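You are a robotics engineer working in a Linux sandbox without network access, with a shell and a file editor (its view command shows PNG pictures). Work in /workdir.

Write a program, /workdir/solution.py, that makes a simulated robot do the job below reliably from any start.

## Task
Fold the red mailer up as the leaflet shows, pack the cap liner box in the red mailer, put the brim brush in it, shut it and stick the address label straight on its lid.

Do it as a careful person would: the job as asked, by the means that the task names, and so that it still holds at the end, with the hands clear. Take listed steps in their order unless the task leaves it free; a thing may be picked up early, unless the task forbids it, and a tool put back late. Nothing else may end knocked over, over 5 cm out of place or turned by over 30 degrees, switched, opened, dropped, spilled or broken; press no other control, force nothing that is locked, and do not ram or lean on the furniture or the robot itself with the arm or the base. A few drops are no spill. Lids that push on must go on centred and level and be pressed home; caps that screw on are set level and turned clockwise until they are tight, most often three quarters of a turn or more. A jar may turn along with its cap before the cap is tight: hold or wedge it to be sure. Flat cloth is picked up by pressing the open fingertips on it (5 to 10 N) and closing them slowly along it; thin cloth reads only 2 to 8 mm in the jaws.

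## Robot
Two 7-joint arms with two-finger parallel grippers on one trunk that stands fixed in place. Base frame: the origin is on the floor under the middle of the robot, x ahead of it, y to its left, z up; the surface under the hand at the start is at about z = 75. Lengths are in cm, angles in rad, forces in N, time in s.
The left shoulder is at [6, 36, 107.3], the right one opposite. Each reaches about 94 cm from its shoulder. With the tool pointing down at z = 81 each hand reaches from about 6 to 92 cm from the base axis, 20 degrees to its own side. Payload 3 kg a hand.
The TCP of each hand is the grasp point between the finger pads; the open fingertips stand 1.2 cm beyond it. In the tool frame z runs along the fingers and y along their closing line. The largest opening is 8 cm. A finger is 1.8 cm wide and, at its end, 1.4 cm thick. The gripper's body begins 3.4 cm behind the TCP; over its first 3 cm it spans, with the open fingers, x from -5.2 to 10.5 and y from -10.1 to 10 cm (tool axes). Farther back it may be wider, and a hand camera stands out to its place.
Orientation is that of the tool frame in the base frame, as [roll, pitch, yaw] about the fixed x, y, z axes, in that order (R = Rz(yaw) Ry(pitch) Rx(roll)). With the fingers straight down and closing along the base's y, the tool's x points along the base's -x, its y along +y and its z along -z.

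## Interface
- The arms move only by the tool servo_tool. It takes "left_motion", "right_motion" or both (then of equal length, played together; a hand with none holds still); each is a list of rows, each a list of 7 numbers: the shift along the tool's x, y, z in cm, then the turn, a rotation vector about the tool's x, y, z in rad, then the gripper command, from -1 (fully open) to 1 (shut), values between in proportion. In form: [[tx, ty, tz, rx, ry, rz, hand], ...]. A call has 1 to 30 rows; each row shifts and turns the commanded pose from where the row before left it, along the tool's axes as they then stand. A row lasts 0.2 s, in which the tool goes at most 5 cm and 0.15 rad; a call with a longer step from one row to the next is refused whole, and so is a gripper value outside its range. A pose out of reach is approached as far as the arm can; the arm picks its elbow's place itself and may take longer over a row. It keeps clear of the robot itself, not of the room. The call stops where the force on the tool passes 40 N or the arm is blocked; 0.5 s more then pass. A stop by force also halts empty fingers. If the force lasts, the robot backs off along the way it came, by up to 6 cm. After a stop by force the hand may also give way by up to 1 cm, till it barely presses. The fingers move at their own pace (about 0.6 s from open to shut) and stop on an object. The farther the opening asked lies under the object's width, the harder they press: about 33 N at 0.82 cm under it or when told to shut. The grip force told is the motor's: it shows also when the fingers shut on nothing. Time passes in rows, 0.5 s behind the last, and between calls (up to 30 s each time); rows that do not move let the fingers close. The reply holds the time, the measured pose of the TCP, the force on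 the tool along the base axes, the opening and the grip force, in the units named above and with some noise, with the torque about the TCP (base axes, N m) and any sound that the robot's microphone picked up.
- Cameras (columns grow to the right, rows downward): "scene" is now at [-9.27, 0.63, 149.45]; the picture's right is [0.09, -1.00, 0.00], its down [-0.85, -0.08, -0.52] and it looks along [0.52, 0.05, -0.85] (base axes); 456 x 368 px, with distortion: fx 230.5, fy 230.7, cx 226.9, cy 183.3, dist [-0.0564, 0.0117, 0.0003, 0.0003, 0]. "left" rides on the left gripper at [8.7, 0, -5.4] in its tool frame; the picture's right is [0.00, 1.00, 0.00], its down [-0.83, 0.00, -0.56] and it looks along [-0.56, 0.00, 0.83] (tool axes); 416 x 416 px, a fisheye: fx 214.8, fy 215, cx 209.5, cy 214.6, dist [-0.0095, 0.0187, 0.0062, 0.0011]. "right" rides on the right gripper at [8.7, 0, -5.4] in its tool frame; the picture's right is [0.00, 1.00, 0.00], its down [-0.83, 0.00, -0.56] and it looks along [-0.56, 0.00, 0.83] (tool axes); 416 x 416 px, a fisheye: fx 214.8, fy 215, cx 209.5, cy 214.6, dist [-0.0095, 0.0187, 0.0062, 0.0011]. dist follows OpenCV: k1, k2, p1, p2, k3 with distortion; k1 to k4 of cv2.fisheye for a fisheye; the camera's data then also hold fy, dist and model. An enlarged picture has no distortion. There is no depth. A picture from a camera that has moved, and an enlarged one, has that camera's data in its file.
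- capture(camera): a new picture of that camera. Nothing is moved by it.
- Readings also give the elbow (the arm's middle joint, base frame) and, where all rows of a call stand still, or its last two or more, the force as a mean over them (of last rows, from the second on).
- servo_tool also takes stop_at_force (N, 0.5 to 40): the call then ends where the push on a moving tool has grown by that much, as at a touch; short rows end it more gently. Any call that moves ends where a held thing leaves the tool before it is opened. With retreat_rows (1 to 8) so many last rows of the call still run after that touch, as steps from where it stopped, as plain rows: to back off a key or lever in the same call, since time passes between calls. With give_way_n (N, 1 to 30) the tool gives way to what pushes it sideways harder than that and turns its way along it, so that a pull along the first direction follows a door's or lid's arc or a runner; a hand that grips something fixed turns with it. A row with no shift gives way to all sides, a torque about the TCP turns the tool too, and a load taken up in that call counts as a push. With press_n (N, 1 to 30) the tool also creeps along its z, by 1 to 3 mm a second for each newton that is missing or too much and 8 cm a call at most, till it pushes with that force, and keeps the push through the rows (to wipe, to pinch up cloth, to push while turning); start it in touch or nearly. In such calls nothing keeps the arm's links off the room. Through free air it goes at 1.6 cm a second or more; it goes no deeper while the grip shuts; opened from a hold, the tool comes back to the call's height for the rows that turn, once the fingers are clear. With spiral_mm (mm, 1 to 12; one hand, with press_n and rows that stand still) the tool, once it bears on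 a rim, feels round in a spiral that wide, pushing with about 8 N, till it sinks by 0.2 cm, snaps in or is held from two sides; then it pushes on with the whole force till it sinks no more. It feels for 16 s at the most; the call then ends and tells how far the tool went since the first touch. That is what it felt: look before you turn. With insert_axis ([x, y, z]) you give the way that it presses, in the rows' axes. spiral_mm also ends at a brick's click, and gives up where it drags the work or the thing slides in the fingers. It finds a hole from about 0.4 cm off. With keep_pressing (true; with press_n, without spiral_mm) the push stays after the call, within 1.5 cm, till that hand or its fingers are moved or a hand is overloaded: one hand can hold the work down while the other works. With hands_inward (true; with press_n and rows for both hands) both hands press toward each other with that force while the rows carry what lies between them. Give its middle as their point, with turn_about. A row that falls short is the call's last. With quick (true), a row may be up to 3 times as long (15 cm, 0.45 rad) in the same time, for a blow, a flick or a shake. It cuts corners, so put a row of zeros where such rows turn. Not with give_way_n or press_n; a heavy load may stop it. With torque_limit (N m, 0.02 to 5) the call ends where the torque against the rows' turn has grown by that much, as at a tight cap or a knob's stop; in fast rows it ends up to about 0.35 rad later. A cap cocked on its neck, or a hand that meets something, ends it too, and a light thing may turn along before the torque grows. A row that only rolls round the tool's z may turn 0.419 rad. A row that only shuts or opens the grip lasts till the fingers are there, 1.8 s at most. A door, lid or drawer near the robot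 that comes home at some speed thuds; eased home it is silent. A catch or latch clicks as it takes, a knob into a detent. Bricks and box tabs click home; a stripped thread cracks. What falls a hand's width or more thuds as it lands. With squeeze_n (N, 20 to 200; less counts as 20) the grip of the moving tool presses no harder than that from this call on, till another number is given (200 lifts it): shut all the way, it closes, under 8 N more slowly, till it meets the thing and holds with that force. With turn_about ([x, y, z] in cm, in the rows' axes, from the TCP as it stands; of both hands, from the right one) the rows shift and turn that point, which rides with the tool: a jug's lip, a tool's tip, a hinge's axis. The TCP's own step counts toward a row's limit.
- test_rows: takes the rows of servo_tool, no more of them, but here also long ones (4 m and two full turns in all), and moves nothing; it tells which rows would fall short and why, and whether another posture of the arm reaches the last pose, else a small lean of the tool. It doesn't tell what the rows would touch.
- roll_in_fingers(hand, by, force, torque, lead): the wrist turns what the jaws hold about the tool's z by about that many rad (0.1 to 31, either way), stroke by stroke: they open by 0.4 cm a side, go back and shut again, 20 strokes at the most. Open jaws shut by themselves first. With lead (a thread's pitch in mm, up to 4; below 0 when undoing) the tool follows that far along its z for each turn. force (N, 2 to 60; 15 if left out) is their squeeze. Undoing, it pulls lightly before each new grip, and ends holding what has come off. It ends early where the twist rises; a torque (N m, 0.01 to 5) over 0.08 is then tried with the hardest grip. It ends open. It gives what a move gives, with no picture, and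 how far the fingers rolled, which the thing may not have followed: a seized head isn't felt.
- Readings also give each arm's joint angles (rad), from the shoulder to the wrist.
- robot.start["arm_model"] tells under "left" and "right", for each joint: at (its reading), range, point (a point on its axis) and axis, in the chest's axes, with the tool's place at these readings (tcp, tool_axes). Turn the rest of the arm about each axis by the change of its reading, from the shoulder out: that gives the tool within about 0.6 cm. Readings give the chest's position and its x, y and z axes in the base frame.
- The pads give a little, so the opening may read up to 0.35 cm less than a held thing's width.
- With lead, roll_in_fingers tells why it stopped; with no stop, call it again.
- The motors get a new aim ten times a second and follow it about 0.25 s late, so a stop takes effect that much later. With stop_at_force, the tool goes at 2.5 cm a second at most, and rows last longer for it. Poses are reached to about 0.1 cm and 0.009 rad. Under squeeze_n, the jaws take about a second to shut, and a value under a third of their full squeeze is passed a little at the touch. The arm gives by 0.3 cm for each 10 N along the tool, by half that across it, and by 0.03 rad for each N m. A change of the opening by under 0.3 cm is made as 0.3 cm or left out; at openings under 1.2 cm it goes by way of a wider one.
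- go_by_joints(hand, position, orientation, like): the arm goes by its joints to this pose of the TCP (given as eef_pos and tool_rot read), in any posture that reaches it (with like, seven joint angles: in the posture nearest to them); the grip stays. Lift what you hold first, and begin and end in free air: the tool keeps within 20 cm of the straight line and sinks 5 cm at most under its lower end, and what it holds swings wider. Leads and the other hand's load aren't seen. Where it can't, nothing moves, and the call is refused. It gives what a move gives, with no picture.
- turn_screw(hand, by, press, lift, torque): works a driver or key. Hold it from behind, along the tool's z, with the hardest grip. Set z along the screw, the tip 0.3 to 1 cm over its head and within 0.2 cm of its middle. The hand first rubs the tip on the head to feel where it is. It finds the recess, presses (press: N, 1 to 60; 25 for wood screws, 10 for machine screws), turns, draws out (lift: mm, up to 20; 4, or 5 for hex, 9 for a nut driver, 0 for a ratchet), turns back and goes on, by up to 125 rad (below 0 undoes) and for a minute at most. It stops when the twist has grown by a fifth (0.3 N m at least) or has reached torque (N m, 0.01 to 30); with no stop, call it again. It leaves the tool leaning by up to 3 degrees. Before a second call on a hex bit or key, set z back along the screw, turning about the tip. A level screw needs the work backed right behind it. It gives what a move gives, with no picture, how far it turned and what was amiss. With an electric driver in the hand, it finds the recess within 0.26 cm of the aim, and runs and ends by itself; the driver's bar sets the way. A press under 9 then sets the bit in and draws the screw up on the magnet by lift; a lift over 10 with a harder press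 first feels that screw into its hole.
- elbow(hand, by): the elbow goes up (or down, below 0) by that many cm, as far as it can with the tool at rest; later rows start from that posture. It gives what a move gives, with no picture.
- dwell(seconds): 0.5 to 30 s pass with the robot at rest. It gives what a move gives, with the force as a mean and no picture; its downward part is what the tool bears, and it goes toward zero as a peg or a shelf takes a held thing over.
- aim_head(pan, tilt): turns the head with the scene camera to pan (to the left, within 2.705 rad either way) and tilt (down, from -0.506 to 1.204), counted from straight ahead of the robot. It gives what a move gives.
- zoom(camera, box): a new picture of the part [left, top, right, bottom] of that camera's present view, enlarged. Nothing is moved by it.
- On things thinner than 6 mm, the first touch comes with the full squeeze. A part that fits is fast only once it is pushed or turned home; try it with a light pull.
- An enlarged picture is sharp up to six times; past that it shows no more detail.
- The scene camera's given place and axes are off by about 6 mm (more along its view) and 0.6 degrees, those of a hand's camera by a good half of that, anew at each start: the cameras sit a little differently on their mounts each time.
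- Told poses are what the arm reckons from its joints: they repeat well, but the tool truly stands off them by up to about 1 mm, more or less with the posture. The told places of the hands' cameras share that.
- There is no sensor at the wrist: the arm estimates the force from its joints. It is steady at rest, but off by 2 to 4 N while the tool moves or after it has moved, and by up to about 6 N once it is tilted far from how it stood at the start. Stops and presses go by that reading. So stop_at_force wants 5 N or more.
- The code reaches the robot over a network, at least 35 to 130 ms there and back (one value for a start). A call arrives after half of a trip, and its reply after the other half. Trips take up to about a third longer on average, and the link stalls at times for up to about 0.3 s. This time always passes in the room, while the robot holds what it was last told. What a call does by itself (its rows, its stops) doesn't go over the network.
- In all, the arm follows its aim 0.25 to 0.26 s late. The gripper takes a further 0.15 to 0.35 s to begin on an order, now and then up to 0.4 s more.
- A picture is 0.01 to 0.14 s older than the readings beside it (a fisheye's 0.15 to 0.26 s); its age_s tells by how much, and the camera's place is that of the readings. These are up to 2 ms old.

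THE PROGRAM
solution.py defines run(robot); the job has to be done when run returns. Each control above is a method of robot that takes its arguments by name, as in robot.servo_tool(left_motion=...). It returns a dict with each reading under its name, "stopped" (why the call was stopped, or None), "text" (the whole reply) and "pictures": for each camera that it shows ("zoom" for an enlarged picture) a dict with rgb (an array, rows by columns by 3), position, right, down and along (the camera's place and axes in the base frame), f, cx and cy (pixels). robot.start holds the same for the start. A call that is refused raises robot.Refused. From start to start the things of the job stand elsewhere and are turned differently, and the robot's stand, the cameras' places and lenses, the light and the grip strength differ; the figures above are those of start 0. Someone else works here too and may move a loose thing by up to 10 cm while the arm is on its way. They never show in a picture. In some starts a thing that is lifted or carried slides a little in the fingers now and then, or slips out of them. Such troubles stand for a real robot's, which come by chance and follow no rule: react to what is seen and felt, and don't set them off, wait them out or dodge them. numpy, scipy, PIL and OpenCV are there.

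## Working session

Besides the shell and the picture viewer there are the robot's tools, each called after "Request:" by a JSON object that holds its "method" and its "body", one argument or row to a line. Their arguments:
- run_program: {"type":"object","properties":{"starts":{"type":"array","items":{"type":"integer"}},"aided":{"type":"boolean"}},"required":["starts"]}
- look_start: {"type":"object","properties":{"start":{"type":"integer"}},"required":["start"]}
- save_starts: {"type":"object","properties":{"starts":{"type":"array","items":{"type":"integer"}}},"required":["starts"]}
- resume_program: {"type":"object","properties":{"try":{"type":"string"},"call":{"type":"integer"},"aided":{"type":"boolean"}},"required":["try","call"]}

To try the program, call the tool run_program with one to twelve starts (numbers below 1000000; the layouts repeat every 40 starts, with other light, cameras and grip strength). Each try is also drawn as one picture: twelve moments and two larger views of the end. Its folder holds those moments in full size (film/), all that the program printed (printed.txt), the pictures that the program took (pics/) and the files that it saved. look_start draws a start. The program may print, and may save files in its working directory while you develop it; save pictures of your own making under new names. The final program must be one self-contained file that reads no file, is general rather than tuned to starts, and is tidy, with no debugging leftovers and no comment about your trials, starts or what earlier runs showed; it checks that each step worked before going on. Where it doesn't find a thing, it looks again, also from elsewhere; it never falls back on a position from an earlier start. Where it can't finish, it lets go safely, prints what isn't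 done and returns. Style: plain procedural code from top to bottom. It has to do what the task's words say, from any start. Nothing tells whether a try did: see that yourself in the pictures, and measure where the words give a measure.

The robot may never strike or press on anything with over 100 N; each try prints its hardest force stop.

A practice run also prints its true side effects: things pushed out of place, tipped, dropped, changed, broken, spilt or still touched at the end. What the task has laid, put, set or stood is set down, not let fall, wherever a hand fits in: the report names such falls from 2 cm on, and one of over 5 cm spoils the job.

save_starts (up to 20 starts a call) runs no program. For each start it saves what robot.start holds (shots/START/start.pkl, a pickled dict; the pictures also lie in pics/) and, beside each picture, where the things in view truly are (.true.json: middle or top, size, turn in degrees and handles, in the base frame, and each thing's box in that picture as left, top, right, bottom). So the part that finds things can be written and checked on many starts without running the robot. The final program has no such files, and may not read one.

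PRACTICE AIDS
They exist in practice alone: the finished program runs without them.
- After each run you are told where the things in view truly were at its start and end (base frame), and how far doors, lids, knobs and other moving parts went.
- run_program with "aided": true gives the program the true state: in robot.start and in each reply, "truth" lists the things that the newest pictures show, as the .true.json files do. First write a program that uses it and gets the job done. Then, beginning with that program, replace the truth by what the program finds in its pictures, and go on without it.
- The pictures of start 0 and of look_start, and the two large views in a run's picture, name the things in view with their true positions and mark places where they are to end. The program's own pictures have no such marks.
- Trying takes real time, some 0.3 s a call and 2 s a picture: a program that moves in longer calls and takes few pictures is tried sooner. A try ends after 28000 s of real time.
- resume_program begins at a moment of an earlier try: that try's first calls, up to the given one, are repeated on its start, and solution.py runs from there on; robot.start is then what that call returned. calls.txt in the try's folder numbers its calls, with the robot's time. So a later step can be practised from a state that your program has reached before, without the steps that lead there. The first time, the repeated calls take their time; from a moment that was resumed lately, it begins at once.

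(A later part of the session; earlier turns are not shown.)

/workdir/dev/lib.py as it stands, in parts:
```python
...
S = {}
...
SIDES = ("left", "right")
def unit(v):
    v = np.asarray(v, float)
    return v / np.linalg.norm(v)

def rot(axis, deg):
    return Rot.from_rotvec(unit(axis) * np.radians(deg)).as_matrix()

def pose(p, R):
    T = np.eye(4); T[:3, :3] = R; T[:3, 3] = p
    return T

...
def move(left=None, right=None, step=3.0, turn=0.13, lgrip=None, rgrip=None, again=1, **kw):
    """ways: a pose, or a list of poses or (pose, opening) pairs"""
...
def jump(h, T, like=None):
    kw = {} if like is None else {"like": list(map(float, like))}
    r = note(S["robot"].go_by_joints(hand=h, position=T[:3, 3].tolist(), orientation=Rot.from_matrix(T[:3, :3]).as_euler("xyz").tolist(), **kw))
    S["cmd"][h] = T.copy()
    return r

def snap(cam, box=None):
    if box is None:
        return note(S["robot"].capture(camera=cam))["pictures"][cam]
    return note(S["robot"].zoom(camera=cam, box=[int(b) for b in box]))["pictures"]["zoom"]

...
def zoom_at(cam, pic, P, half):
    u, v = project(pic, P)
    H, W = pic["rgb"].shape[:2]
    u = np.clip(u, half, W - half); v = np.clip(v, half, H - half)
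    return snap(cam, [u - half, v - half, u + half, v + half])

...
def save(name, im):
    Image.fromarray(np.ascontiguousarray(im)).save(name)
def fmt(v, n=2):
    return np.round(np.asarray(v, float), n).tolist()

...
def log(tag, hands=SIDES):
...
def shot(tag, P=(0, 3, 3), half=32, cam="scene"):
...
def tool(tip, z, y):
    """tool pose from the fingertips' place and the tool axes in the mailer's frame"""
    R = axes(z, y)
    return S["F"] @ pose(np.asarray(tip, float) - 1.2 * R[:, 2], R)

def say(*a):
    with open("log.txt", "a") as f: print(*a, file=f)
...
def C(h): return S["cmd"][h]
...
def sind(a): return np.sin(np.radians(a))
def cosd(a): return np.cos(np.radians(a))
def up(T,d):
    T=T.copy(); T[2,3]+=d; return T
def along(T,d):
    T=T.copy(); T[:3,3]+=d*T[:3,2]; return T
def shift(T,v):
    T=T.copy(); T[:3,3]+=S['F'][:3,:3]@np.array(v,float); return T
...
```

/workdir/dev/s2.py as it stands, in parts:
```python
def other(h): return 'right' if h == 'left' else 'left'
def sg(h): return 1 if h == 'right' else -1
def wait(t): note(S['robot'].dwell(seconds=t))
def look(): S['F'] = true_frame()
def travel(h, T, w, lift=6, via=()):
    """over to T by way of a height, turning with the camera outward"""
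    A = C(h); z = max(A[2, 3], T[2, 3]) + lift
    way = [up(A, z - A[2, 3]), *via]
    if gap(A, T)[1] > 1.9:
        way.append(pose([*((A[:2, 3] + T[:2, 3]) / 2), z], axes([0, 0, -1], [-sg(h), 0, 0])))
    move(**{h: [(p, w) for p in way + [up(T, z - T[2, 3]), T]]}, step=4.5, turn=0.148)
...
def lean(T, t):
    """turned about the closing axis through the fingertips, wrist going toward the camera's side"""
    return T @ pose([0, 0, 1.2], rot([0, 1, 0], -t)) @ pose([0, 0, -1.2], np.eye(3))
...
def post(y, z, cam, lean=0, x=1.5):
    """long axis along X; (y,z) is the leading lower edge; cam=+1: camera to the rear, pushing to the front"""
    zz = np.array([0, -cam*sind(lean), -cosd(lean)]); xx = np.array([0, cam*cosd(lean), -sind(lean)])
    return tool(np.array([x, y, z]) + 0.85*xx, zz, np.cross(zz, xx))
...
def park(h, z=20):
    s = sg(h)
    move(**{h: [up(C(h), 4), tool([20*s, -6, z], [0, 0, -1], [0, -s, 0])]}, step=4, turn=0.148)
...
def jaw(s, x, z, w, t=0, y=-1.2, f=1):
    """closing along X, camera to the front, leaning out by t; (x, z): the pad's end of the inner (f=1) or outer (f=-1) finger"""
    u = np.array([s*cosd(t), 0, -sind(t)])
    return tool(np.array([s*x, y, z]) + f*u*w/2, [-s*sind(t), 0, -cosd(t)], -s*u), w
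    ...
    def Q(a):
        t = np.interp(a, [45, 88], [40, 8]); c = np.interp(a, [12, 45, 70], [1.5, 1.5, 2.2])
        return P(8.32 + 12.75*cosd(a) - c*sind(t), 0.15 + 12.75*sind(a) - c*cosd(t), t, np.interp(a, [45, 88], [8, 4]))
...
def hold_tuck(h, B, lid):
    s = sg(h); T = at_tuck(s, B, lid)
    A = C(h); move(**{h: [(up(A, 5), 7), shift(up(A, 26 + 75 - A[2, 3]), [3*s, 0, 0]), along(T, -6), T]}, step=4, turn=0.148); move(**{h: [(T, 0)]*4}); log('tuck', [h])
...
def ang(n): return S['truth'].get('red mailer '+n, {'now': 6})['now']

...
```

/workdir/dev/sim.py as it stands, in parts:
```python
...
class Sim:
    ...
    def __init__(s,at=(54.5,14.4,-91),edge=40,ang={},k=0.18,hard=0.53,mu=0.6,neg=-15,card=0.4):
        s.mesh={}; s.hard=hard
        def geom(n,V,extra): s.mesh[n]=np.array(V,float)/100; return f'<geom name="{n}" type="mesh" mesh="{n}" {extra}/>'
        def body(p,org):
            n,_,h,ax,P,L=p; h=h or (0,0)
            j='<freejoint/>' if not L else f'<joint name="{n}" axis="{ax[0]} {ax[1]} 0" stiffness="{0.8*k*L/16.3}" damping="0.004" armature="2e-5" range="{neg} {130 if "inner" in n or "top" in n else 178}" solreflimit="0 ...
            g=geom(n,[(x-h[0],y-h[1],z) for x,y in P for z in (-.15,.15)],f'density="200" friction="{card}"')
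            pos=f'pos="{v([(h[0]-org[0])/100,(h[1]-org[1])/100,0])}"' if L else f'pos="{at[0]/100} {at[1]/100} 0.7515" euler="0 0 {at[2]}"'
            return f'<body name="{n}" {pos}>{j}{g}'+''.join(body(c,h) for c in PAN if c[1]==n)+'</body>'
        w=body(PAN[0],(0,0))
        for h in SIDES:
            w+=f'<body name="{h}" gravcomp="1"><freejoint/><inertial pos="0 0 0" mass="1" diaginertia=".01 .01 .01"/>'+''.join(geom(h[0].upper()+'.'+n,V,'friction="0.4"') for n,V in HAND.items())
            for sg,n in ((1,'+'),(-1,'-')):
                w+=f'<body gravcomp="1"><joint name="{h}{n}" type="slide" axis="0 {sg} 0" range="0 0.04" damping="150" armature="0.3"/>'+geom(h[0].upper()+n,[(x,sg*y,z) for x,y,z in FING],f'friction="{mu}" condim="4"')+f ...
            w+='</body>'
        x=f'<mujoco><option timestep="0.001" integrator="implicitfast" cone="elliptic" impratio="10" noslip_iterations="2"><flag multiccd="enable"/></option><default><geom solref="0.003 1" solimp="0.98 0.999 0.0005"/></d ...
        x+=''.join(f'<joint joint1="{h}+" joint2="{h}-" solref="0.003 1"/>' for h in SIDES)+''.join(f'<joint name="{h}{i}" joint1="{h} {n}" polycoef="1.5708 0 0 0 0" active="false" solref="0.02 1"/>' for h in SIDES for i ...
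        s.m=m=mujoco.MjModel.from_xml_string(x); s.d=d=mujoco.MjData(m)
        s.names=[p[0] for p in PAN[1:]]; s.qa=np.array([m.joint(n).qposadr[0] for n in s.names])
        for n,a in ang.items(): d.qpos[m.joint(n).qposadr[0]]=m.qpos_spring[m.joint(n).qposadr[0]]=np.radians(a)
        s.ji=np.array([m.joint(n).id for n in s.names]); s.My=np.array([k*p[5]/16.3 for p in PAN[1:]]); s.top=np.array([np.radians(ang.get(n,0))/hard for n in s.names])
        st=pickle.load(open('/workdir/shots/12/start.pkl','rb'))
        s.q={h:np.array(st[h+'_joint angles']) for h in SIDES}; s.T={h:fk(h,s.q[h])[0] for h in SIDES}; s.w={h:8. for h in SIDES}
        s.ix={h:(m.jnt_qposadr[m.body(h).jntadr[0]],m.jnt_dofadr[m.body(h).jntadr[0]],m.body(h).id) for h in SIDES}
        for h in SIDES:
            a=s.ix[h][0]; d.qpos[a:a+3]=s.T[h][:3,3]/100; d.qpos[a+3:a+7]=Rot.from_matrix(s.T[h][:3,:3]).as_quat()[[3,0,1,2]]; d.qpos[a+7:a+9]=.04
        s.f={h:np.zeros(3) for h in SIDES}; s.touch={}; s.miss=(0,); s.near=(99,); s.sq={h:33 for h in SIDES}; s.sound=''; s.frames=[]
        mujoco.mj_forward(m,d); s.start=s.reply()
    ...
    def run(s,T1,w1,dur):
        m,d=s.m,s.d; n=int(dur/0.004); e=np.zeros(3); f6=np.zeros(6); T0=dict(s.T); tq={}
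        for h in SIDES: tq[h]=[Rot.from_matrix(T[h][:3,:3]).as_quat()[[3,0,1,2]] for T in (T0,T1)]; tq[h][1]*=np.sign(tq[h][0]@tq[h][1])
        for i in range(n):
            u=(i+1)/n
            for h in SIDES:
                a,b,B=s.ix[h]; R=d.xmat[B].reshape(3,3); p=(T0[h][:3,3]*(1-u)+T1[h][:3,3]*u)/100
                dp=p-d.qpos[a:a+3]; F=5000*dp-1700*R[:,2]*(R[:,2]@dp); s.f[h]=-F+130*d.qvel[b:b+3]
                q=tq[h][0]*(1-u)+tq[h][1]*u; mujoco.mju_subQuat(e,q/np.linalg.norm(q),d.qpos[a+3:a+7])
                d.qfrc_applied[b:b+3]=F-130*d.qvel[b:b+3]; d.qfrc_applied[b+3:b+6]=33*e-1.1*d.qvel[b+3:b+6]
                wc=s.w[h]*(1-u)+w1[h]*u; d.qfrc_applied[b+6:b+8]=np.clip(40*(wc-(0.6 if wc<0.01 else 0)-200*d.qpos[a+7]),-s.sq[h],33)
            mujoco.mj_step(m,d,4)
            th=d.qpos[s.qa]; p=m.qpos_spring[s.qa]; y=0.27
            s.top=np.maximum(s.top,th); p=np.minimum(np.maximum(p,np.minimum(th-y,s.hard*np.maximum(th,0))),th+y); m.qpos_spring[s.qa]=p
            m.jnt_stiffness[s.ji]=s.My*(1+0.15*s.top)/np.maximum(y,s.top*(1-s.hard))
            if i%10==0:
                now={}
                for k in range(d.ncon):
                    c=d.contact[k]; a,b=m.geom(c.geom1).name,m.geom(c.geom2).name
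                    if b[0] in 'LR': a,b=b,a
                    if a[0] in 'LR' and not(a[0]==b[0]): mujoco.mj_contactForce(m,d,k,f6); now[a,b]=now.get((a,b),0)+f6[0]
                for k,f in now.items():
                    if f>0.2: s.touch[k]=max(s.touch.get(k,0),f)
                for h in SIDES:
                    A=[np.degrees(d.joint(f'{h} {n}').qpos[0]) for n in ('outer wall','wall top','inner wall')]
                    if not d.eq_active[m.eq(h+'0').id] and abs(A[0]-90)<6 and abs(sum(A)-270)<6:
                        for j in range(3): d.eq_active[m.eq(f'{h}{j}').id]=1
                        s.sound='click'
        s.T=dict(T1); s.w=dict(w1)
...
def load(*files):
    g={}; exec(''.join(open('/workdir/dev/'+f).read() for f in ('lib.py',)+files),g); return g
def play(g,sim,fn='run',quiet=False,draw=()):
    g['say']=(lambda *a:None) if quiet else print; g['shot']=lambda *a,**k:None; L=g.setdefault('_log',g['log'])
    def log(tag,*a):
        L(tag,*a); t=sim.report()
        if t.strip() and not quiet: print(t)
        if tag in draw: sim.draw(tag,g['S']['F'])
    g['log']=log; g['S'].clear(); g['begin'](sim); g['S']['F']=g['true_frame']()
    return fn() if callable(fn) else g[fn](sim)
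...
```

```bash
cd /workdir/dev; cat > e12.py <<'EOF'
def hold_wall(h, y=-1.2):
    s = sg(h); Q = lambda z, w: (jaw(s, 7.98, z, 0, 0, y)[0], w)
    travel(h, Q(8, 4)[0], 4, 3); move(**{h: [Q(3.2, 4)]}, step=1.5); move(**{h: [Q(3.2, 0)]*4}); move(**{h: [Q(3.1, 0)]}); log('wall', [h])
def tuck_pose(s, lid, tuck, r=3.0, B=89, t=25):
    d = lambda a: np.array([0, cosd(a), sind(a)]); p = np.array([3.5*s, 4.9, 0.15]) + 6.1*d(B) + 9.46*d(B + lid) + r*d(B + lid + tuck)
    return lean(tool(p + [0.7*s, 0, 0], -d(B + lid + tuck), s*d(B + lid + tuck + 90)), t)
def main():
    S['edge']=35; S['bl']=-1.9; S['q']=1
    look(); hold_wall('right'); hold_tuck('left', 89, 1)
    prev = 0
    for a in (15, 30, 50, 70, 90, 110):
        move(left=[tuck_pose(-1, -b, b) for b in np.linspace(prev, a, 4)], step=1); log(f'back{a}'); prev = a
        if a in (50, 110): shot(f'b{a}', (0, 5, 6))
        if np.linalg.norm(S['last']['left_wrist_force']) > 15: break
    move(left=[tuck_pose(-1, -b, b) for b in np.linspace(prev, 0.6*prev, 6)], step=1); log('ret')
    move(left=[(C('left'), 5)]); move(left=along(C('left'), -6)); log('free'); park('left'); shot('free', (0, 5, 6))
    wait(10); log('later')
EOF
./mk s2.py e12.py
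```

```text
(no output)
```

Request:
{"method": "resume_program", "body": {
  "try": "058_start3",
  "call": 124,
  "aided": true
}}

```text
start 3: the program crashed; ended at 317 s after 11 calls; force stops 1, the hardest at 40 N; side effects: parcel flap is still touched; parcel right side is still touched; parcel right inner is still touched; picture: runs/059_start3/film.png
truly, at the start (base frame, cm): red mailer middle [49.7, 20.3, 75.1], turned -111.0 degrees; cap liner box middle [52.3, -9.6, 76.6], turned -84.0 degrees; red mailer inside top [50.1, 20.2, 75.3], turned -111.0 degrees; brim brush middle [44.9, -10.5, 76.7], turned -84.0 degrees; address label middle [63.3, -8.4, 83.3], turned -84.0 degrees; red mailer left outer wall middle [53.9, 30.9, 75.1], turned to -0.0 degrees (shut 90.0, open 0.0); cap brush middle [65.9, -32.8, 76.6], turned -62.0 degrees; red mailer left wall top middle [55.2, 34.1, 75.1], turned to -0.0 degrees (shut 90.0, open 0.0); red mailer left back ear middle [60.7, 26.9, 75.1], turned to 0.0 degrees (shut 90.0, open 0.0); red mailer left front ear middle [46.2, 32.6, 75.1], turned to -0.0 degrees (shut 90.0, open 0.0); red mailer left inner wall middle [56.4, 37.1, 75.1], turned to -0.0 degrees (shut 90.0, open 0.0); red mailer back wall middle [57.2, 17.4, 75.1], turned to -0.0 degrees (shut 90.0, open 0.0); label feeder middle [67.3, -8.0, 79.5], turned -84.0 degrees; red mailer front wall middle [42.4, 23.2, 75.1], turned to 0.0 degrees (shut 90.0, open 0.0); red mailer left lid wing middle [67.8, 23.3, 75.1], turned to 0.0 degrees (shut 90.0, open 0.0); parcel board middle [57.8, -9.0, 75.4], turned -84.0 degrees
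truly, at the end (base frame, cm): red mailer middle [50.3, 26.3, 75.2], turned -90.0 degrees; cap liner box middle [52.9, -6.9, 76.6], turned -97.0 degrees; red mailer inside top [50.7, 26.3, 75.3], turned -90.0 degrees; brim brush middle [44.7, -6.7, 76.7], turned -91.0 degrees; address label middle [63.3, -6.9, 83.3], turned -91.0 degrees; red mailer right inner wall middle [50.3, 18.6, 78.3], turned to 93.2 degrees (shut 90.0, open 0.0); red mailer right outer wall middle [50.3, 18.0, 78.2], turned to 89.6 degrees (shut 90.0, open 0.0); red mailer right wall top middle [50.3, 18.3, 81.3], turned to 87.3 degrees (shut 90.0, open 0.0); red mailer right front ear middle [47.5, 18.3, 78.1], turned to 89.4 degrees (shut 90.0, open 0.0); red mailer tuck flap middle [62.7, 26.3, 90.1], turned to 47.4 degrees (shut 90.0, open 0.0); red mailer front wall middle [45.4, 26.4, 78.2], turned to 89.4 degrees (shut 90.0, open 0.0); red mailer lid middle [59.0, 26.3, 84.3], turned to -47.1 degrees (shut 90.0, open 0.0); red mailer left lid wing middle [59.0, 35.7, 84.3], turned to 0.1 degrees (shut 90.0, open 0.0); red mailer back wall middle [55.3, 26.3, 78.2], turned to 87.9 degrees (shut 90.0, open 0.0); red mailer right lid wing middle [58.9, 16.9, 84.3], turned to 0.2 degrees (shut 90.0, open 0.0); red mailer left inner wall middle [50.3, 34.0, 78.4], turned to 95.3 degrees (shut 90.0, open 0.0)
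truly, parts that move: red mailer left outer wall turns from 90 (shut) to 0 (open) degrees: -0 at the start, -0 to 90.5 on the way, 89.6 at the end; red mailer left wall top turns from 90 (shut) to 0 (open) degrees: -0 at the start, -0 to 88.6 on the way, 84 at the end; red mailer left back ear turns from 90 (shut) to 0 (open) degrees: 0 at the start, -12.1 to 148 on the way, 89.4 at the end; red mailer left front ear turns from 90 (shut) to 0 (open) degrees: -0 at the start, -8.1 to 150.9 on the way, 89.4 at the end; red mailer left inner wall turns from 90 (shut) to 0 (open) degrees: -0 at the start, -0 to 108.5 on the way, 95.3 at the end; red mailer back wall turns from 90 (shut) to 0 (open) degrees: -0 at the start, -0 to 89.6 on the way, 87.9 at the end; red mailer front wall turns from 90 (shut) to 0 (open) degrees: 0 at the start, 0 to 91.2 on the way, 89.4 at the end; red mailer left lid wing turns from 90 (shut) to 0 (open) degrees: 0 at the start, 0 to 0.4 on the way, 0.1 at the end
Traceback (most recent call last):
  File "solution.py", line 241, in run
    try: main()
         ~~~~^^
  File "solution.py", line 461, in main
    if np.linalg.norm(S['last']['left_wrist_force']) > 15: break
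                      ~~~~~~~~~^^^^^^^^^^^^^^^^^^^^
KeyError: 'left_wrist_force'
```

```bash
cd /workdir; ./last
```

```text
/workdir/runs/059_start3
[wall] t=307.4 R tip[8.03, -1.11, 3.28] f[0.1, -1.6, 4.5] w0.96 q[0.8, 0.8, 0.1, 1.6, -0.1, 0.7, 1.0] @[50.3, 26.3, 75.2] -90.0 t0 F=89 B=90 lid=1 RFe=89 RBe=89 Lt=84 Li=95 Ro=90 Rt=87 Ri=93
[tuck] t=312.3 L tip[-4.16, 4.87, 18.64] f[0.3, 0.4, 0.4] w0.29 q[-1.5, 0.7, 1.5, 2.4, -0.4, 0.7, -1.3] @[50.3, 26.3, 75.2] -90.0 t0 F=89 B=90 lid=1 tuck=-0 RFe=89 RBe=89 Ro=90 Rt=87 Ri=93
[back15] t=313.7 L tip[-4.12, 7.55, 18.39] f[0.7, -1.5, 5.7] w0.29 q[-1.4, 0.7, 1.4, 2.3, -0.4, 0.8, -1.3] R tip[8.03, -1.1, 3.3] f[-0.5, 0.3, 2.9] w0.95 q[0.8, 0.8, 0.1, 1.6, -0.1, 0.7, 1.0] @[50.3, 26.3, 75.2] -90.0 t0 F=89 B=87 lid=-10 tuck=11 RFe=89 RBe=89 Ro=90 Rt=87 Ri=93
[back30] t=315.1 L tip[-4.12, 9.85, 17.58] f[0.8, -0.0, 8.6] w0.29 q[-1.3, 0.7, 1.3, 2.2, -0.4, 0.8, -1.3] R tip[8.03, -1.1, 3.3] f[-0.3, 0.1, 3.5] w0.95 q[0.8, 0.8, 0.1, 1.6, -0.1, 0.7, 1.0] @[50.3, 26.3, 75.2] -90.0 t0 F=89 B=86 lid=-23 tuck=25 RFe=89 RBe=89 Ro=90 Rt=87 Ri=93
[back50] t=317.1 L tip[-4.13, 12.42, 15.39] f[2.6, 1.7, 4.7] w0.29 q[-1.2, 0.8, 1.2, 2.1, -0.4, 0.8, -1.3] R tip[8.03, -1.11, 3.28] f[0.4, -0.3, 3.6] w0.96 q[0.8, 0.8, 0.1, 1.6, -0.1, 0.7, 1.0] @[50.3, 26.3, 75.2] -90.0 t0 F=89 B=88 lid=-47 tuck=47 RFe=89 RBe=89 Ro=90 Rt=87 Ri=93
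   shot b50: @[50.3, 26.3, 75.2] -90.0 t0 F=89 B=88 lid=-47 tuck=47 RFe=89 RBe=89 Ro=90 Rt=87 Ri=93
135 317.3 s zoom
08:08:51
```

```bash
cd /workdir/dev; sed -i "s/if a in (50, 110): shot/if a in (110,): shot/; /left_wrist_force'\]) > 15/d; s/for a in (15, 30, 50, 70, 90, 110)/for a in (50, 65, 80, 95, 110)/; s/np.linspace(prev, a, 4)/np.linspace(prev, a, 6)/" e12.py; ./mk s2.py e12.py
```

```text
(no output)
```

Request:
{"method": "resume_program", "body": {
  "try": "058_start3",
  "call": 124,
  "aided": true
}}

```text
start 3: the program ran to its end; ended at 341 s after 19 calls; force stops 0; side effects: parcel right side is still touched; parcel right inner is still touched; picture: runs/060_start3/film.png
truly, at the start (base frame, cm): red mailer middle [49.7, 20.3, 75.1], turned -111.0 degrees; cap liner box middle [52.3, -9.6, 76.6], turned -84.0 degrees; red mailer inside top [50.1, 20.2, 75.3], turned -111.0 degrees; brim brush middle [44.9, -10.5, 76.7], turned -84.0 degrees; address label middle [63.3, -8.4, 83.3], turned -84.0 degrees; red mailer left outer wall middle [53.9, 30.9, 75.1], turned to -0.0 degrees (shut 90.0, open 0.0); cap brush middle [65.9, -32.8, 76.6], turned -62.0 degrees; red mailer left wall top middle [55.2, 34.1, 75.1], turned to -0.0 degrees (shut 90.0, open 0.0); red mailer left back ear middle [60.7, 26.9, 75.1], turned to 0.0 degrees (shut 90.0, open 0.0); red mailer left front ear middle [46.2, 32.6, 75.1], turned to -0.0 degrees (shut 90.0, open 0.0); red mailer left inner wall middle [56.4, 37.1, 75.1], turned to -0.0 degrees (shut 90.0, open 0.0); red mailer back wall middle [57.2, 17.4, 75.1], turned to -0.0 degrees (shut 90.0, open 0.0); label feeder middle [67.3, -8.0, 79.5], turned -84.0 degrees; red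 mailer front wall middle [42.4, 23.2, 75.1], turned to 0.0 degrees (shut 90.0, open 0.0); red mailer left lid wing middle [67.8, 23.3, 75.1], turned to 0.0 degrees (shut 90.0, open 0.0); parcel board middle [57.8, -9.0, 75.4], turned -84.0 degrees
truly, at the end (base frame, cm): red mailer middle [50.3, 26.3, 75.1], turned -90.0 degrees; cap liner box middle [52.9, -6.9, 76.6], turned -97.0 degrees; red mailer inside top [50.7, 26.3, 75.3], turned -90.0 degrees; brim brush middle [44.7, -6.7, 76.7], turned -91.0 degrees; address label middle [63.3, -6.9, 83.3], turned -91.0 degrees; red mailer right inner wall middle [50.3, 18.6, 78.3], turned to 93.4 degrees (shut 90.0, open 0.0); red mailer right outer wall middle [50.3, 18.0, 78.2], turned to 89.6 degrees (shut 90.0, open 0.0); red mailer right wall top middle [50.3, 18.3, 81.3], turned to 87.1 degrees (shut 90.0, open 0.0); red mailer right front ear middle [47.5, 18.3, 78.1], turned to 89.4 degrees (shut 90.0, open 0.0); red mailer front wall middle [45.4, 26.3, 78.2], turned to 89.5 degrees (shut 90.0, open 0.0); red mailer back wall middle [55.3, 26.3, 78.2], turned to 89.8 degrees (shut 90.0, open 0.0); red mailer right lid wing middle [59.3, 16.9, 83.6], turned to 0.2 degrees (shut 90.0, open 0.0); red mailer lid middle [59.4, 26.3, 83.6], turned to -59.6 degrees (shut 90.0, open 0.0); red mailer left inner wall middle [50.4, 34.0, 78.4], turned to 95.3 degrees (shut 90.0, open 0.0); red mailer left wall top middle [50.4, 34.3, 81.3], turned to 84.0 degrees (shut 90.0, open 0.0); red mailer left outer wall middle [50.4, 34.7, 78.2], turned to 89.6 degrees (shut 90.0, open 0.0)
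truly, parts that move: red mailer left outer wall turns from 90 (shut) to 0 (open) degrees: -0 at the start, -0 to 89.6 on the way, 89.6 at the end; red mailer left wall top turns from 90 (shut) to 0 (open) degrees: -0 at the start, -0 to 84 on the way, 84 at the end; red mailer left back ear turns from 90 (shut) to 0 (open) degrees: 0 at the start, 0 to 0 on the way, 0 at the end; red mailer left front ear turns from 90 (shut) to 0 (open) degrees: -0 at the start, -0 to -0 on the way, -0 at the end; red mailer left inner wall turns from 90 (shut) to 0 (open) degrees: -0 at the start, -0 to 95.3 on the way, 95.3 at the end; red mailer back wall turns from 90 (shut) to 0 (open) degrees: -0 at the start, -0 to 89.8 on the way, 89.8 at the end; red mailer front wall turns from 90 (shut) to 0 (open) degrees: 0 at the start, 0 to 89.5 on the way, 89.5 at the end; red mailer left lid wing turns from 90 (shut) to 0 (open) degrees: 0 at the start, 0 to 0.1 on the way, 0.1 at the end
```

```bash
cd /workdir; ./last
```

```text
/workdir/runs/060_start3
[wall] t=307.2 R tip[8.03, -1.14, 3.27] f[-0.9, -1.1, 0.6] w0.95 q[0.8, 0.8, 0.1, 1.6, -0.1, 0.7, 1.0] @[50.3, 26.3, 75.2] -90.0 t0 F=89 B=90 lid=1 RFe=89 Lo=90 Lt=84 Li=95 Ro=90 Rt=87 Ri=93
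[tuck] t=312.4 L tip[-4.18, 4.88, 18.63] f[0.1, 0.3, -0.6] w0.29 q[-1.5, 0.7, 1.5, 2.4, -0.4, 0.7, -1.3] @[50.3, 26.3, 75.2] -90.0 t0 F=89 B=90 lid=1 tuck=-0 RFe=89 Lt=84 Ro=90 Rt=87 Ri=93
[back50] t=315.2 L tip[-4.1, 12.38, 15.37] f[2.1, 2.4, 6.8] w0.29 q[-1.2, 0.8, 1.2, 2.1, -0.4, 0.8, -1.3] R tip[8.04, -1.11, 3.25] f[-0.4, -0.4, 2.7] w0.96 q[0.8, 0.8, 0.1, 1.6, -0.1, 0.7, 1.0] @[50.3, 26.3, 75.2] -90.0 t0 F=89 B=88 lid=-47 tuck=47 RFe=89 Li=95 Ro=90 Rt=87 Ri=93
[back65] t=317.0 L tip[-4.13, 13.72, 13.11] f[2.1, 2.3, 3.3] w0.29 q[-1.1, 0.8, 1.1, 2.1, -0.4, 0.8, -1.3] R tip[8.04, -1.13, 3.25] f[-0.7, -1.2, 2.5] w0.96 q[0.8, 0.8, 0.1, 1.6, -0.1, 0.7, 1.0] @[50.3, 26.3, 75.1] -90.0 t0 F=89 B=88 lid=-64 tuck=64 RFe=89 Li=95 Ro=90 Rt=87 Ri=93
[back80] t=318.8 L tip[-4.18, 14.4, 10.72] f[1.3, 2.8, 2.2] w0.29 q[-1.0, 0.9, 1.1, 2.0, -0.5, 0.7, -1.3] R tip[8.04, -1.13, 3.25] f[-0.9, -1.2, 2.3] w0.96 q[0.8, 0.8, 0.1, 1.6, -0.1, 0.7, 1.0] @[50.3, 26.3, 75.2] -90.0 t0 F=89 B=89 lid=-79 tuck=79 RFe=89 Li=95 Ro=90 Rt=87 Ri=93
[back95] t=320.7 L tip[-4.2, 14.43, 8.23] f[-0.5, 2.9, 2.4] w0.29 q[-1.0, 0.9, 1.0, 2.0, -0.5, 0.7, -1.3] R tip[8.03, -1.13, 3.25] f[-1.6, -0.9, 2.3] w0.96 q[0.8, 0.8, 0.1, 1.6, -0.1, 0.7, 1.0] @[50.2, 26.3, 75.2] -90.0 t0 F=89 B=89 lid=-95 tuck=94 RFe=89 Lt=84 Ro=90 Rt=87 Ri=93
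[back110] t=322.5 L tip[-4.19, 13.82, 5.77] f[-0.4, 2.6, 2.7] w0.29 q[-1.0, 0.9, 1.0, 2.0, -0.5, 0.7, -1.3] R tip[8.04, -1.13, 3.26] f[-0.5, -1.9, 3.4] w0.96 q[0.8, 0.8, 0.1, 1.6, -0.1, 0.7, 1.0] @[50.2, 26.3, 75.2] -90.0 t0 F=89 B=89 lid=-110 tuck=110 RFe=89 Lt=84 Ro=90 Rt=87 Ri=93
   shot b110: @[50.2, 26.3, 75.2] -90.0 t0 F=89 B=89 lid=-110 tuck=110 RFe=89 Lt=84 Ro=90 Rt=87 Ri=93
[ret] t=325.6 L tip[-4.14, 13.66, 12.82] f[-2.3, 1.0, 0.4] w0.29 q[-1.1, 0.8, 1.1, 2.1, -0.4, 0.8, -1.3] R tip[8.04, -1.12, 3.25] f[-0.8, -1.1, 1.8] w0.96 q[0.8, 0.8, 0.1, 1.6, -0.1, 0.7, 1.0] @[50.3, 26.3, 75.2] -90.0 t0 F=89 B=90 lid=-67 tuck=66 RFe=89 Li=95 Ro=90 Rt=87 Ri=93
[free] t=328.0 L tip[-6.68, 13.74, 18.29] f[-1.5, -0.7, -0.7] w4.99 q[-1.2, 0.8, 1.3, 2.1, -0.4, 0.9, -1.4] R tip[8.05, -1.1, 3.25] f[0.0, 0.6, 1.7] w0.96 q[0.8, 0.8, 0.1, 1.6, -0.1, 0.7, 1.0] @[50.3, 26.3, 75.2] -90.0 t0 F=90 B=90 lid=-60 tuck=56 RFe=89 Li=95 Ro=90 Rt=87 Ri=93
   shot free: @[50.3, 26.3, 75.2] -90.0 t0 F=90 B=90 lid=-60 RFe=89 Lo=90 Lt=84 Li=95 Ro=90 Rt=87 Ri=93
[later] t=340.7 L tip[-20.04, -6.01, 19.95] f[0.5, 0.9, -0.4] w4.99 q[-2.3, 0.6, 2.0, 2.6, -0.7, 0.9, -1.3] R tip[8.03, -1.09, 3.25] f[-0.6, 0.3, 0.2] w0.96 q[0.8, 0.8, 0.1, 1.6, -0.1, 0.7, 1.0] @[50.3, 26.3, 75.2] -90.0 t0 F=90 B=90 lid=-60 RFe=89 Lo=90 Lt=84 Li=95 Ro=90 Rt=87 Ri=93
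143 340.7 s dwell
08:12:18
```

```bash
cd /workdir/dev; cat > e13.py <<'EOF'
def cam_pose(eye, at, upv=(0, 0, 1)):
    al = unit(np.array(at, float) - eye); r = unit(np.cross(al, upv)); d = np.cross(al, r)
    Rc = np.array([[0, 1, 0], [-0.83, 0, -0.56], [-0.56, 0, 0.83]]).T; Rc = Rc/np.linalg.norm(Rc, axis=0)
    R = np.column_stack([r, d, al]) @ Rc.T
    return pose(np.array(eye, float) - R @ [8.7, 0, -5.4], R)
def main():
    look(); move(right=[(C('right'), 4)]); move(right=up(C('right'), 20))
    ims = []
    for eye, at, u in (((50, -7, 103), (60, -7, 78), (0, -1, 0)), ((60, 12, 92), (62, -7, 79), (0, 0, 1)), ((42, -7, 90), (62, -7, 79), (0, 0, 1))):
        T = cam_pose(np.array(eye, float), at, u); say(fmt(T[:3, 3]), fmt(T[:3, 2]))
        try: jump('right', T)
        except Exception as e: say('refused', e); continue
        p = snap('right'); ims.append(cv2.resize(zoom_at('right', p, at, 90)['rgb'], (600, 600)))
    save('shots.jpg', np.clip(np.hstack(ims)*1.5, 0, 255).astype(np.uint8))
EOF
python3 - <<'EOF'
import re
s=open('/workdir/dev/e13.py').read()
s=s.replace("((50, -7, 103), (60, -7, 78), (0, -1, 0)), ((60, 12, 92), (62, -7, 79), (0, 0, 1)), ((42, -7, 90), (62, -7, 79), (0, 0, 1))","((55, -12, 106), (58, -7, 78), (0, -1, 0)), ((61, -28, 94), (61, -7, 79), (0, 0, -1)), ((40, -7, 95), (60, -7, 79), (0, 0, -1))")
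open('/workdir/dev/e13.py','w').write(s)
EOF
./mk s2.py e13.py
```

```text
(no output)
```

Request:
{"method": "resume_program", "body": {
  "try": "060_start3",
  "call": 143,
  "aided": true
}}

```text
start 3: the program ran to its end; ended at 352 s after 11 calls; force stops 0; side effects: none; picture: runs/061_start3/film.png
truly, at the start (base frame, cm): red mailer middle [49.7, 20.3, 75.1], turned -111.0 degrees; cap liner box middle [52.3, -9.6, 76.6], turned -84.0 degrees; red mailer inside top [50.1, 20.2, 75.3], turned -111.0 degrees; brim brush middle [44.9, -10.5, 76.7], turned -84.0 degrees; address label middle [63.3, -8.4, 83.3], turned -84.0 degrees; red mailer left outer wall middle [53.9, 30.9, 75.1], turned to -0.0 degrees (shut 90.0, open 0.0); cap brush middle [65.9, -32.8, 76.6], turned -62.0 degrees; red mailer left wall top middle [55.2, 34.1, 75.1], turned to -0.0 degrees (shut 90.0, open 0.0); red mailer left back ear middle [60.7, 26.9, 75.1], turned to 0.0 degrees (shut 90.0, open 0.0); red mailer left front ear middle [46.2, 32.6, 75.1], turned to -0.0 degrees (shut 90.0, open 0.0); red mailer left inner wall middle [56.4, 37.1, 75.1], turned to -0.0 degrees (shut 90.0, open 0.0); red mailer back wall middle [57.2, 17.4, 75.1], turned to -0.0 degrees (shut 90.0, open 0.0); label feeder middle [67.3, -8.0, 79.5], turned -84.0 degrees; red mailer front wall middle [42.4, 23.2, 75.1], turned to 0.0 degrees (shut 90.0, open 0.0); red mailer left lid wing middle [67.8, 23.3, 75.1], turned to 0.0 degrees (shut 90.0, open 0.0); parcel board middle [57.8, -9.0, 75.4], turned -84.0 degrees
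truly, at the end (base frame, cm): red mailer middle [50.3, 26.3, 75.1], turned -90.0 degrees; cap liner box middle [52.9, -6.9, 76.6], turned -97.0 degrees; red mailer inside top [50.7, 26.3, 75.3], turned -90.0 degrees; brim brush middle [44.7, -6.7, 76.7], turned -91.0 degrees; address label middle [63.3, -6.9, 83.3], turned -91.0 degrees; parcel board middle [57.7, -6.8, 75.4], turned -91.0 degrees; red mailer left wall top middle [50.4, 34.3, 81.3], turned to 84.0 degrees (shut 90.0, open 0.0); label feeder middle [67.3, -7.0, 79.5], turned -91.0 degrees; red mailer left outer wall middle [50.4, 34.7, 78.2], turned to 89.6 degrees (shut 90.0, open 0.0); red mailer left lid wing middle [59.4, 35.7, 83.6], turned to 0.1 degrees (shut 90.0, open 0.0); red mailer left inner wall middle [50.4, 34.0, 78.4], turned to 95.3 degrees (shut 90.0, open 0.0); red mailer left back ear middle [53.2, 34.3, 78.1], turned to 89.4 degrees (shut 90.0, open 0.0); red mailer front wall middle [45.4, 26.3, 78.2], turned to 89.5 degrees (shut 90.0, open 0.0); red mailer right lid wing middle [59.3, 16.9, 83.6], turned to 0.2 degrees (shut 90.0, open 0.0); red mailer right wall top middle [50.3, 18.3, 81.3], turned to 86.4 degrees (shut 90.0, open 0.0); red mailer lid middle [59.4, 26.3, 83.6], turned to -59.6 degrees (shut 90.0, open 0.0)
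truly, parts that move: red mailer left outer wall turns from 90 (shut) to 0 (open) degrees: -0 at the start, -0 to 89.6 on the way, 89.6 at the end; red mailer left wall top turns from 90 (shut) to 0 (open) degrees: -0 at the start, -0 to 84 on the way, 84 at the end; red mailer left back ear turns from 90 (shut) to 0 (open) degrees: 0 at the start, 0 to 89.4 on the way, 89.4 at the end; red mailer left front ear turns from 90 (shut) to 0 (open) degrees: -0 at the start, -0 to -0 on the way, -0 at the end; red mailer left inner wall turns from 90 (shut) to 0 (open) degrees: -0 at the start, -0 to 95.3 on the way, 95.3 at the end; red mailer back wall turns from 90 (shut) to 0 (open) degrees: -0 at the start, -0 to 89.8 on the way, 89.8 at the end; red mailer front wall turns from 90 (shut) to 0 (open) degrees: 0 at the start, 0 to 89.5 on the way, 89.5 at the end; red mailer left lid wing turns from 90 (shut) to 0 (open) degrees: 0 at the start, 0 to 0.1 on the way, 0.1 at the end
```

```bash
cd /workdir; ./last
```

```text
/workdir/runs/061_start3
[55.9, -6.24, 97.58] [0.1, -0.41, -0.91]
[61.0, -17.96, 91.98] [0.0, 0.35, -0.94]
[49.91, -7.0, 92.44] [0.3, 0.0, -0.95]
154 352.4 s zoom
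08:16:11
```

View /workdir/shots.jpg

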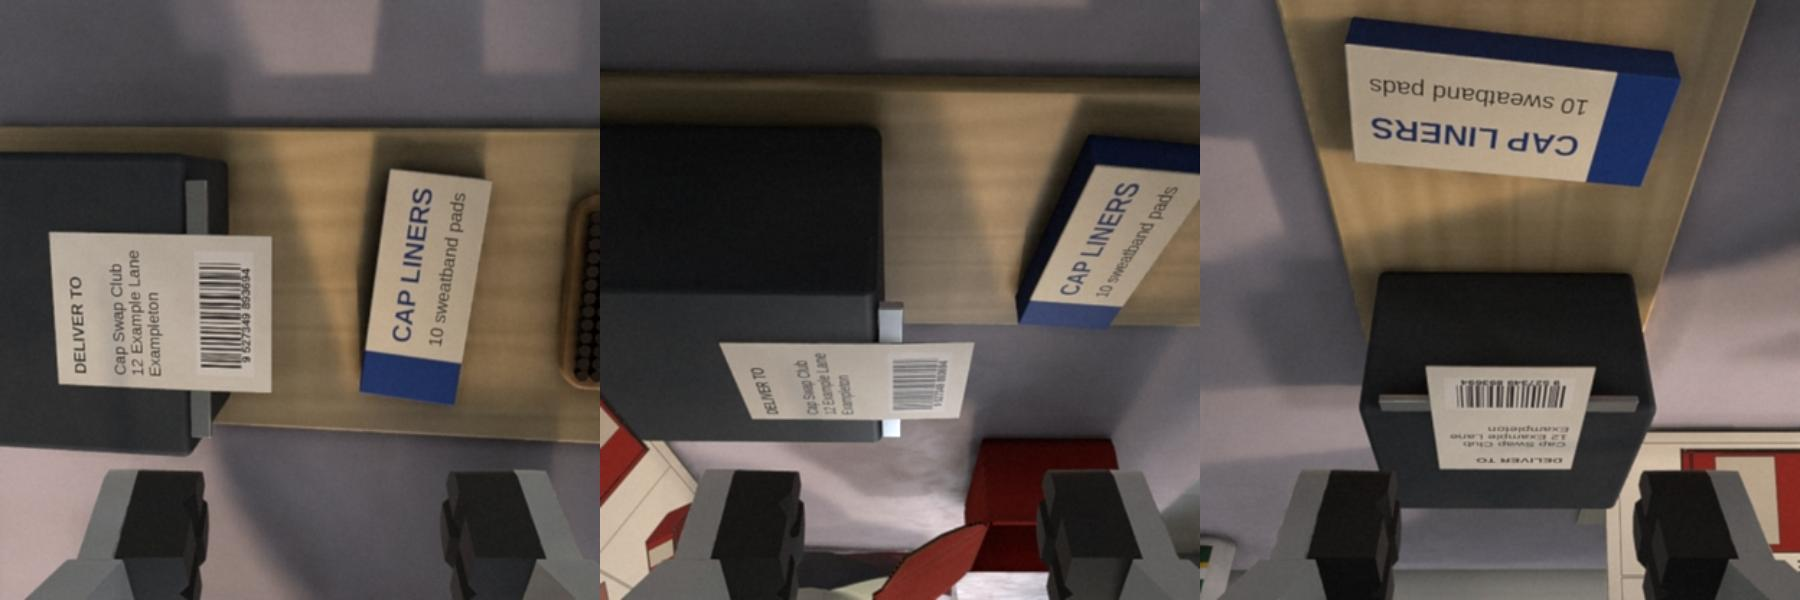

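```bash
cd /workdir/dev; python3 - <<'EOF'
s=open('sim.py').read()
s=s.replace("s.top=np.maximum(s.top,th); p=np.minimum(np.maximum(p,np.minimum(th-y,s.hard*np.maximum(th,0))),th+y); m.qpos_spring[s.qa]=p",
"s.top=np.maximum(s.top,abs(th)); el=np.maximum(y,(1-s.hard)*s.top); m.qpos_spring[s.qa]=np.clip(p,th-el,th+el)")
s=s.replace("s.top=np.array([np.radians(ang.get(n,0))/hard for n in s.names])","s.top=np.array([abs(np.radians(ang.get(n,0)))/hard for n in s.names])")
open('sim.py','w').write(s)
EOF
cat > s3.py <<'EOF'

def lid_frame(a, B=89):
    """X along the hinge, y along the lid, z its inner normal"""
    return pose([0, 4.9 + 6.1*cosd(B), 0.15 + 6.1*sind(B)], rot([1, 0, 0], B + a))
def on_lid(a, tip, z, y):
    L = lid_frame(a); return tool((L @ [*tip, 1])[:3], L[:3, :3] @ z, L[:3, :3] @ y)
def hold_wall(h, y=-1.2, z=3.2, t=0):
    s = sg(h); Q = lambda d, w: (along(lean(jaw(s, 7.98, z, 0, 0, y)[0], t), -d), w)
    travel(h, Q(5, 4)[0], 4, 3); move(**{h: [Q(0, 4)]}, step=1.5); move(**{h: [Q(0, 0)]*4}); move(**{h: [(up(C(h), -0.1), 0)]}); log('wall', [h])
def tuck_pose(s, lid, tuck, r=3.0, x=4.2, t=25):
    d = lambda a: np.array([0, cosd(a), sind(a)])
    return lean(on_lid(lid, [x*s, 9.46, 0] + r*d(tuck), -d(tuck), s*d(tuck + 90)), t)
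def pinch_tuck(h, lid, tuck, **kw):
    T = tuck_pose(sg(h), lid, tuck, **kw)
    travel(h, along(T, -5), 6, 3); move(**{h: T}); move(**{h: [(T, 0)]*4}); log('tuck', [h])
def leave(h, w=5, d=5):
    move(**{h: [(C(h), w)]}); move(**{h: along(C(h), -d)})
def tuck_point(lid, tuck, r):
    return (lid_frame(lid) @ [0, 9.46 + r*cosd(tuck) + 0.15*sind(tuck), r*sind(tuck) - 0.15*cosd(tuck), 1])[1:3]
def lid_back():
    pinch_tuck('left', 1, 0)
    move(left=[tuck_pose(-1, -b, b) for b in np.linspace(0, 110, 12)], step=1.5); log('back')
    move(left=[tuck_pose(-1, -b, b) for b in np.linspace(110, 62, 6)], step=1.5); leave('left'); log('left it', [])
def crease_tuck(lid, tuck, top):
    st = [(lid, tuck - 25), (lid, tuck), (lid + 5, 90), (lid, 120), (-85, 140), (-112, 155), (-127, top)]
    way = [post(*tuck_point(a, b, 4.3), 1, 10, -1.0) for a, b in st]
    travel('left', way[0], 3, 4)
    for T, k in zip(way, st): move(left=T, step=1); log(f'tuck{k}', ['left'])
    wait(4)
    move(left=way[:1:-1] + [shift(way[2], [0, 4, 2]), shift(way[2], [-4, 4, 9])], step=1.5); log('rel', [])
def crease_wing(h, lid, top=158):
    s = sg(h)
    def at(w, r=4.2):
        t = np.interp(w, [-25, 30, 120], [55, 45, 5]); z = np.array([-s*sind(t), 0, -cosd(t)]); x = np.array([s*cosd(t), 0, -sind(t)])
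        return on_lid(lid, np.array([s*(7.2 + r*cosd(w) + 0.15*sind(w)), 5.75, r*sind(w) - 0.15*cosd(w)]) + 0.85*x, z, np.cross(z, x))
    way = [at(w) for w in np.linspace(-25, top, 13)]
    travel(h, shift(way[0], [3*s, 0, 0]), 1, 6)
    move(**{h: way[:5]}, step=1.2); log('w36'); move(**{h: way[5:9]}, step=1.2); log('w97'); move(**{h: way[9:]}, step=1.2); log('wing'); wait(4)
    move(**{h: way[:5:-1] + [shift(way[6], [4*s, 0, 2])]}, step=1.5); log('rel', [])
def wings(top=158):
    for h in ('right', 'left'):
        o = other(h); look(); lid = ang('lid'); pinch_tuck(o, lid, ang('tuck flap'), x=1.0, t=25)
        crease_wing(h, lid, top); leave(o)
EOF
cat > t1.py <<'EOF'
from sim import *
g=load('s2.py','s3.py'); globals().update(g)
A={'front wall':89,'back wall':89}
for h in SIDES: A.update({f'{h} {n}':90 for n in ('front ear','back ear','outer wall','wall top','inner wall')})
A['lid']=-60; A['tuck flap']=56
def go():
    move(left=tool([-20, -6, 20], [0, 0, -1], [0, 1, 0]),right=tool([20,-6,20],[0,0,-1],[0,-1,0])); hold_wall('right'); crease_tuck(-60,56,165); leave('right',4,8); park('right'); wings()
sim=Sim(at=(50.3,26.3,-90),edge=35,hard=0.57,ang=A,neg=-170)
try: play(g,sim,go,draw=('tuck(-127, 165)','w36','wing'))
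except Halt: pass
EOF
./ts | sed -E 's/ (L|R)(Fe|Be|o|t|i)=[0-9]+//g'
```

```text
[wall] R tip[7.98, -1.2, 3.2] f[0.2, -0.2, 3.2] @[50.3, 26.3, 75.2] -90 t0 F=89 B=87 lid=-62 tuck=56
      R+:Ri=14 R+p:Ri=20 R-:Ro=12 R-p:Ro=22
[tuck(-60, 31)] L tip[-1.0, 16.4, 14.34] f[-0.0, -0.0, -0.0] @[50.3, 26.3, 75.2] -90 t0 F=89 B=87 lid=-62 tuck=56
      R+:Ri=13 R+p:Ri=20 R-:Ro=12 R-p:Ro=22
[tuck(-60, 56)] L tip[-1.0, 14.64, 14.96] f[0.0, 0.1, 0.0] @[50.3, 26.3, 75.2] -90 t0 F=89 B=89 lid=-60 tuck=57
       R+:Ri=14 R+p:Ri=20 R-:Ro=12 R-p:Ro=22
[tuck(-55, 90)] L tip[-0.99, 11.46, 15.12] f[0.3, 2.2, 2.6] @[50.3, 26.3, 75.2] -90 t0 F=89 B=91 lid=-52 tuck=80
        R+:Ri=14 R+p:Ri=20 R-:Ro=12 R-p:Ro=22
[tuck(-60, 120)] L tip[-1.01, 10.59, 13.17] f[-0.4, 3.5, 4.5] @[50.3, 26.3, 75.2] -90 t0 F=89 B=91 lid=-57 tuck=117
        R+:Ri=14 R+p:Ri=20 R-:Ro=12 R-p:Ro=22 near0.4(5, 4)
[tuck(-85, 140)] L tip[-1.01, 11.99, 9.54] f[-0.6, 4.8, 3.9] @[50.2, 26.3, 75.2] -90 t0 F=89 B=91 lid=-81 tuck=140
        R+:Ri=19 R+p:Ri=20 R-:Ro=12 R-p:Ro=26 near-0.8(5, 4)
[tuck(-112, 155)] L tip[-1.01, 11.91, 5.8] f[-0.4, 5.7, 2.9] @[50.1, 26.3, 75.2] -89 t0 F=89 B=91 lid=-107 tuck=158
        R+:Ri=20 R+p:Ri=20 R-:Ro=13 R-p:Ro=28 near-3.3(5, 4)
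[tuck(-127, 165)] L tip[-1.0, 10.96, 3.85] f[-0.3, 6.0, 1.3] @[50.1, 26.3, 75.2] -89 t0 F=89 B=91 lid=-125 tuck=164
        R+:Ri=19 R+p:Ri=20 R-:Ro=13 R-p:Ro=27 near-4.8(5, 4)
[rel] @[50.3, 26.4, 75.2] -90 t0 F=89 B=88 lid=-73 tuck=94
       R+:Ri=19 R+p:Ri=23 R-:Ro=15 R-p:Ro=26 near-4.8(5, 4)
[tuck] L tip[-1.0, 13.12, 11.6] f[0.3, 0.2, 0.2] @[50.2, 26.4, 75.2] -90 t0 F=89 B=88 lid=-75 tuck=97
          R+:Ri=12 R+p:Ri=21 R-:Ro=14 R-p:Ro=18
[w36] L tip[-1.03, 13.1, 11.64] f[-1.2, -0.3, 1.2] w0.3 R tip[11.33, 10.08, 9.46] f[1.1, 0.3, -1.6] @[50.1, 26.2, 75.3] -90 t1 F=89 B=87 lid=-74 tuck=97 Rw=39
          R-:Rw=2 R.cam:table=18
[w97] L tip[-1.06, 13.12, 11.61] f[-2.9, 0.5, 0.1] w0.3 R tip[7.72, 9.48, 11.6] f[3.0, -0.5, -0.4] @[50.0, 26.2, 75.3] -91 t1 F=89 B=87 lid=-73 tuck=96 Rw=97
          R+:Rw=3 R-:Rw=3
[wing] L tip[-1.34, 13.15, 11.52] f[-18.2, 2.5, -5.5] w0.3 R tip[4.55, 10.03, 9.63] f[19.5, -2.3, 7.8] @[50.0, 26.5, 75.5] -91 t2 F=89 B=87 lid=-75 tuck=98 Rw=154
          R+:Rw=4 R-:Rw=2 R.box:L.box=21 near-1.7(5, 4)
[rel] @[50.0, 26.2, 75.3] -90 t1 F=89 B=87 lid=-73 tuck=96 Rw=88
          R+:Rw=4  R.box:L.box=18 near-1.7(5, 4)
[tuck] R tip[1.0, 13.11, 11.61] f[-0.1, 0.2, 0.2] @[50.0, 26.1, 75.2] -90 t0 F=89 B=88 lid=-75 tuck=97 Rw=88
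[w36] L tip[-11.33, 10.08, 9.46] f[-1.2, 0.3, -1.5] w1.0 R tip[1.03, 13.1, 11.65] f[1.2, -0.3, 1.2] @[49.9, 26.2, 75.3] -90 t1 F=89 B=87 lid=-74 tuck=97 Lw=39 Rw=88
      L+:Lw=3 L.cam:table=17    
[w97] L tip[-7.72, 9.47, 11.62] f[-2.9, -0.6, -0.0] w1.0 R tip[1.06, 13.12, 11.61] f[2.8, 0.5, -0.1] @[49.8, 26.3, 75.3] -89 t1 F=89 B=87 lid=-73 tuck=97 Lw=95 Rw=88
      L+:Lw=3 L-:Lw=2    
[wing] L tip[-4.56, 10.03, 9.63] f[-19.7, -2.3, 7.7] w1.0 R tip[1.35, 13.14, 11.53] f[18.4, 2.4, -5.6] @[49.7, 26.1, 75.6] -88 t3 F=89 B=87 lid=-75 tuck=99 Lw=154 Rw=88
      L+:Lw=2 L-:Lw=5     R.box:L.box=31 near-4.1(5, 4)
[rel] @[49.8, 26.4, 75.4] -89 t1 F=89 B=87 lid=-74 tuck=97 Lw=88 Rw=88
      L+:Lw=0 L-:Lw=5     R.box:L.box=18 near-4.1(5, 4)
```

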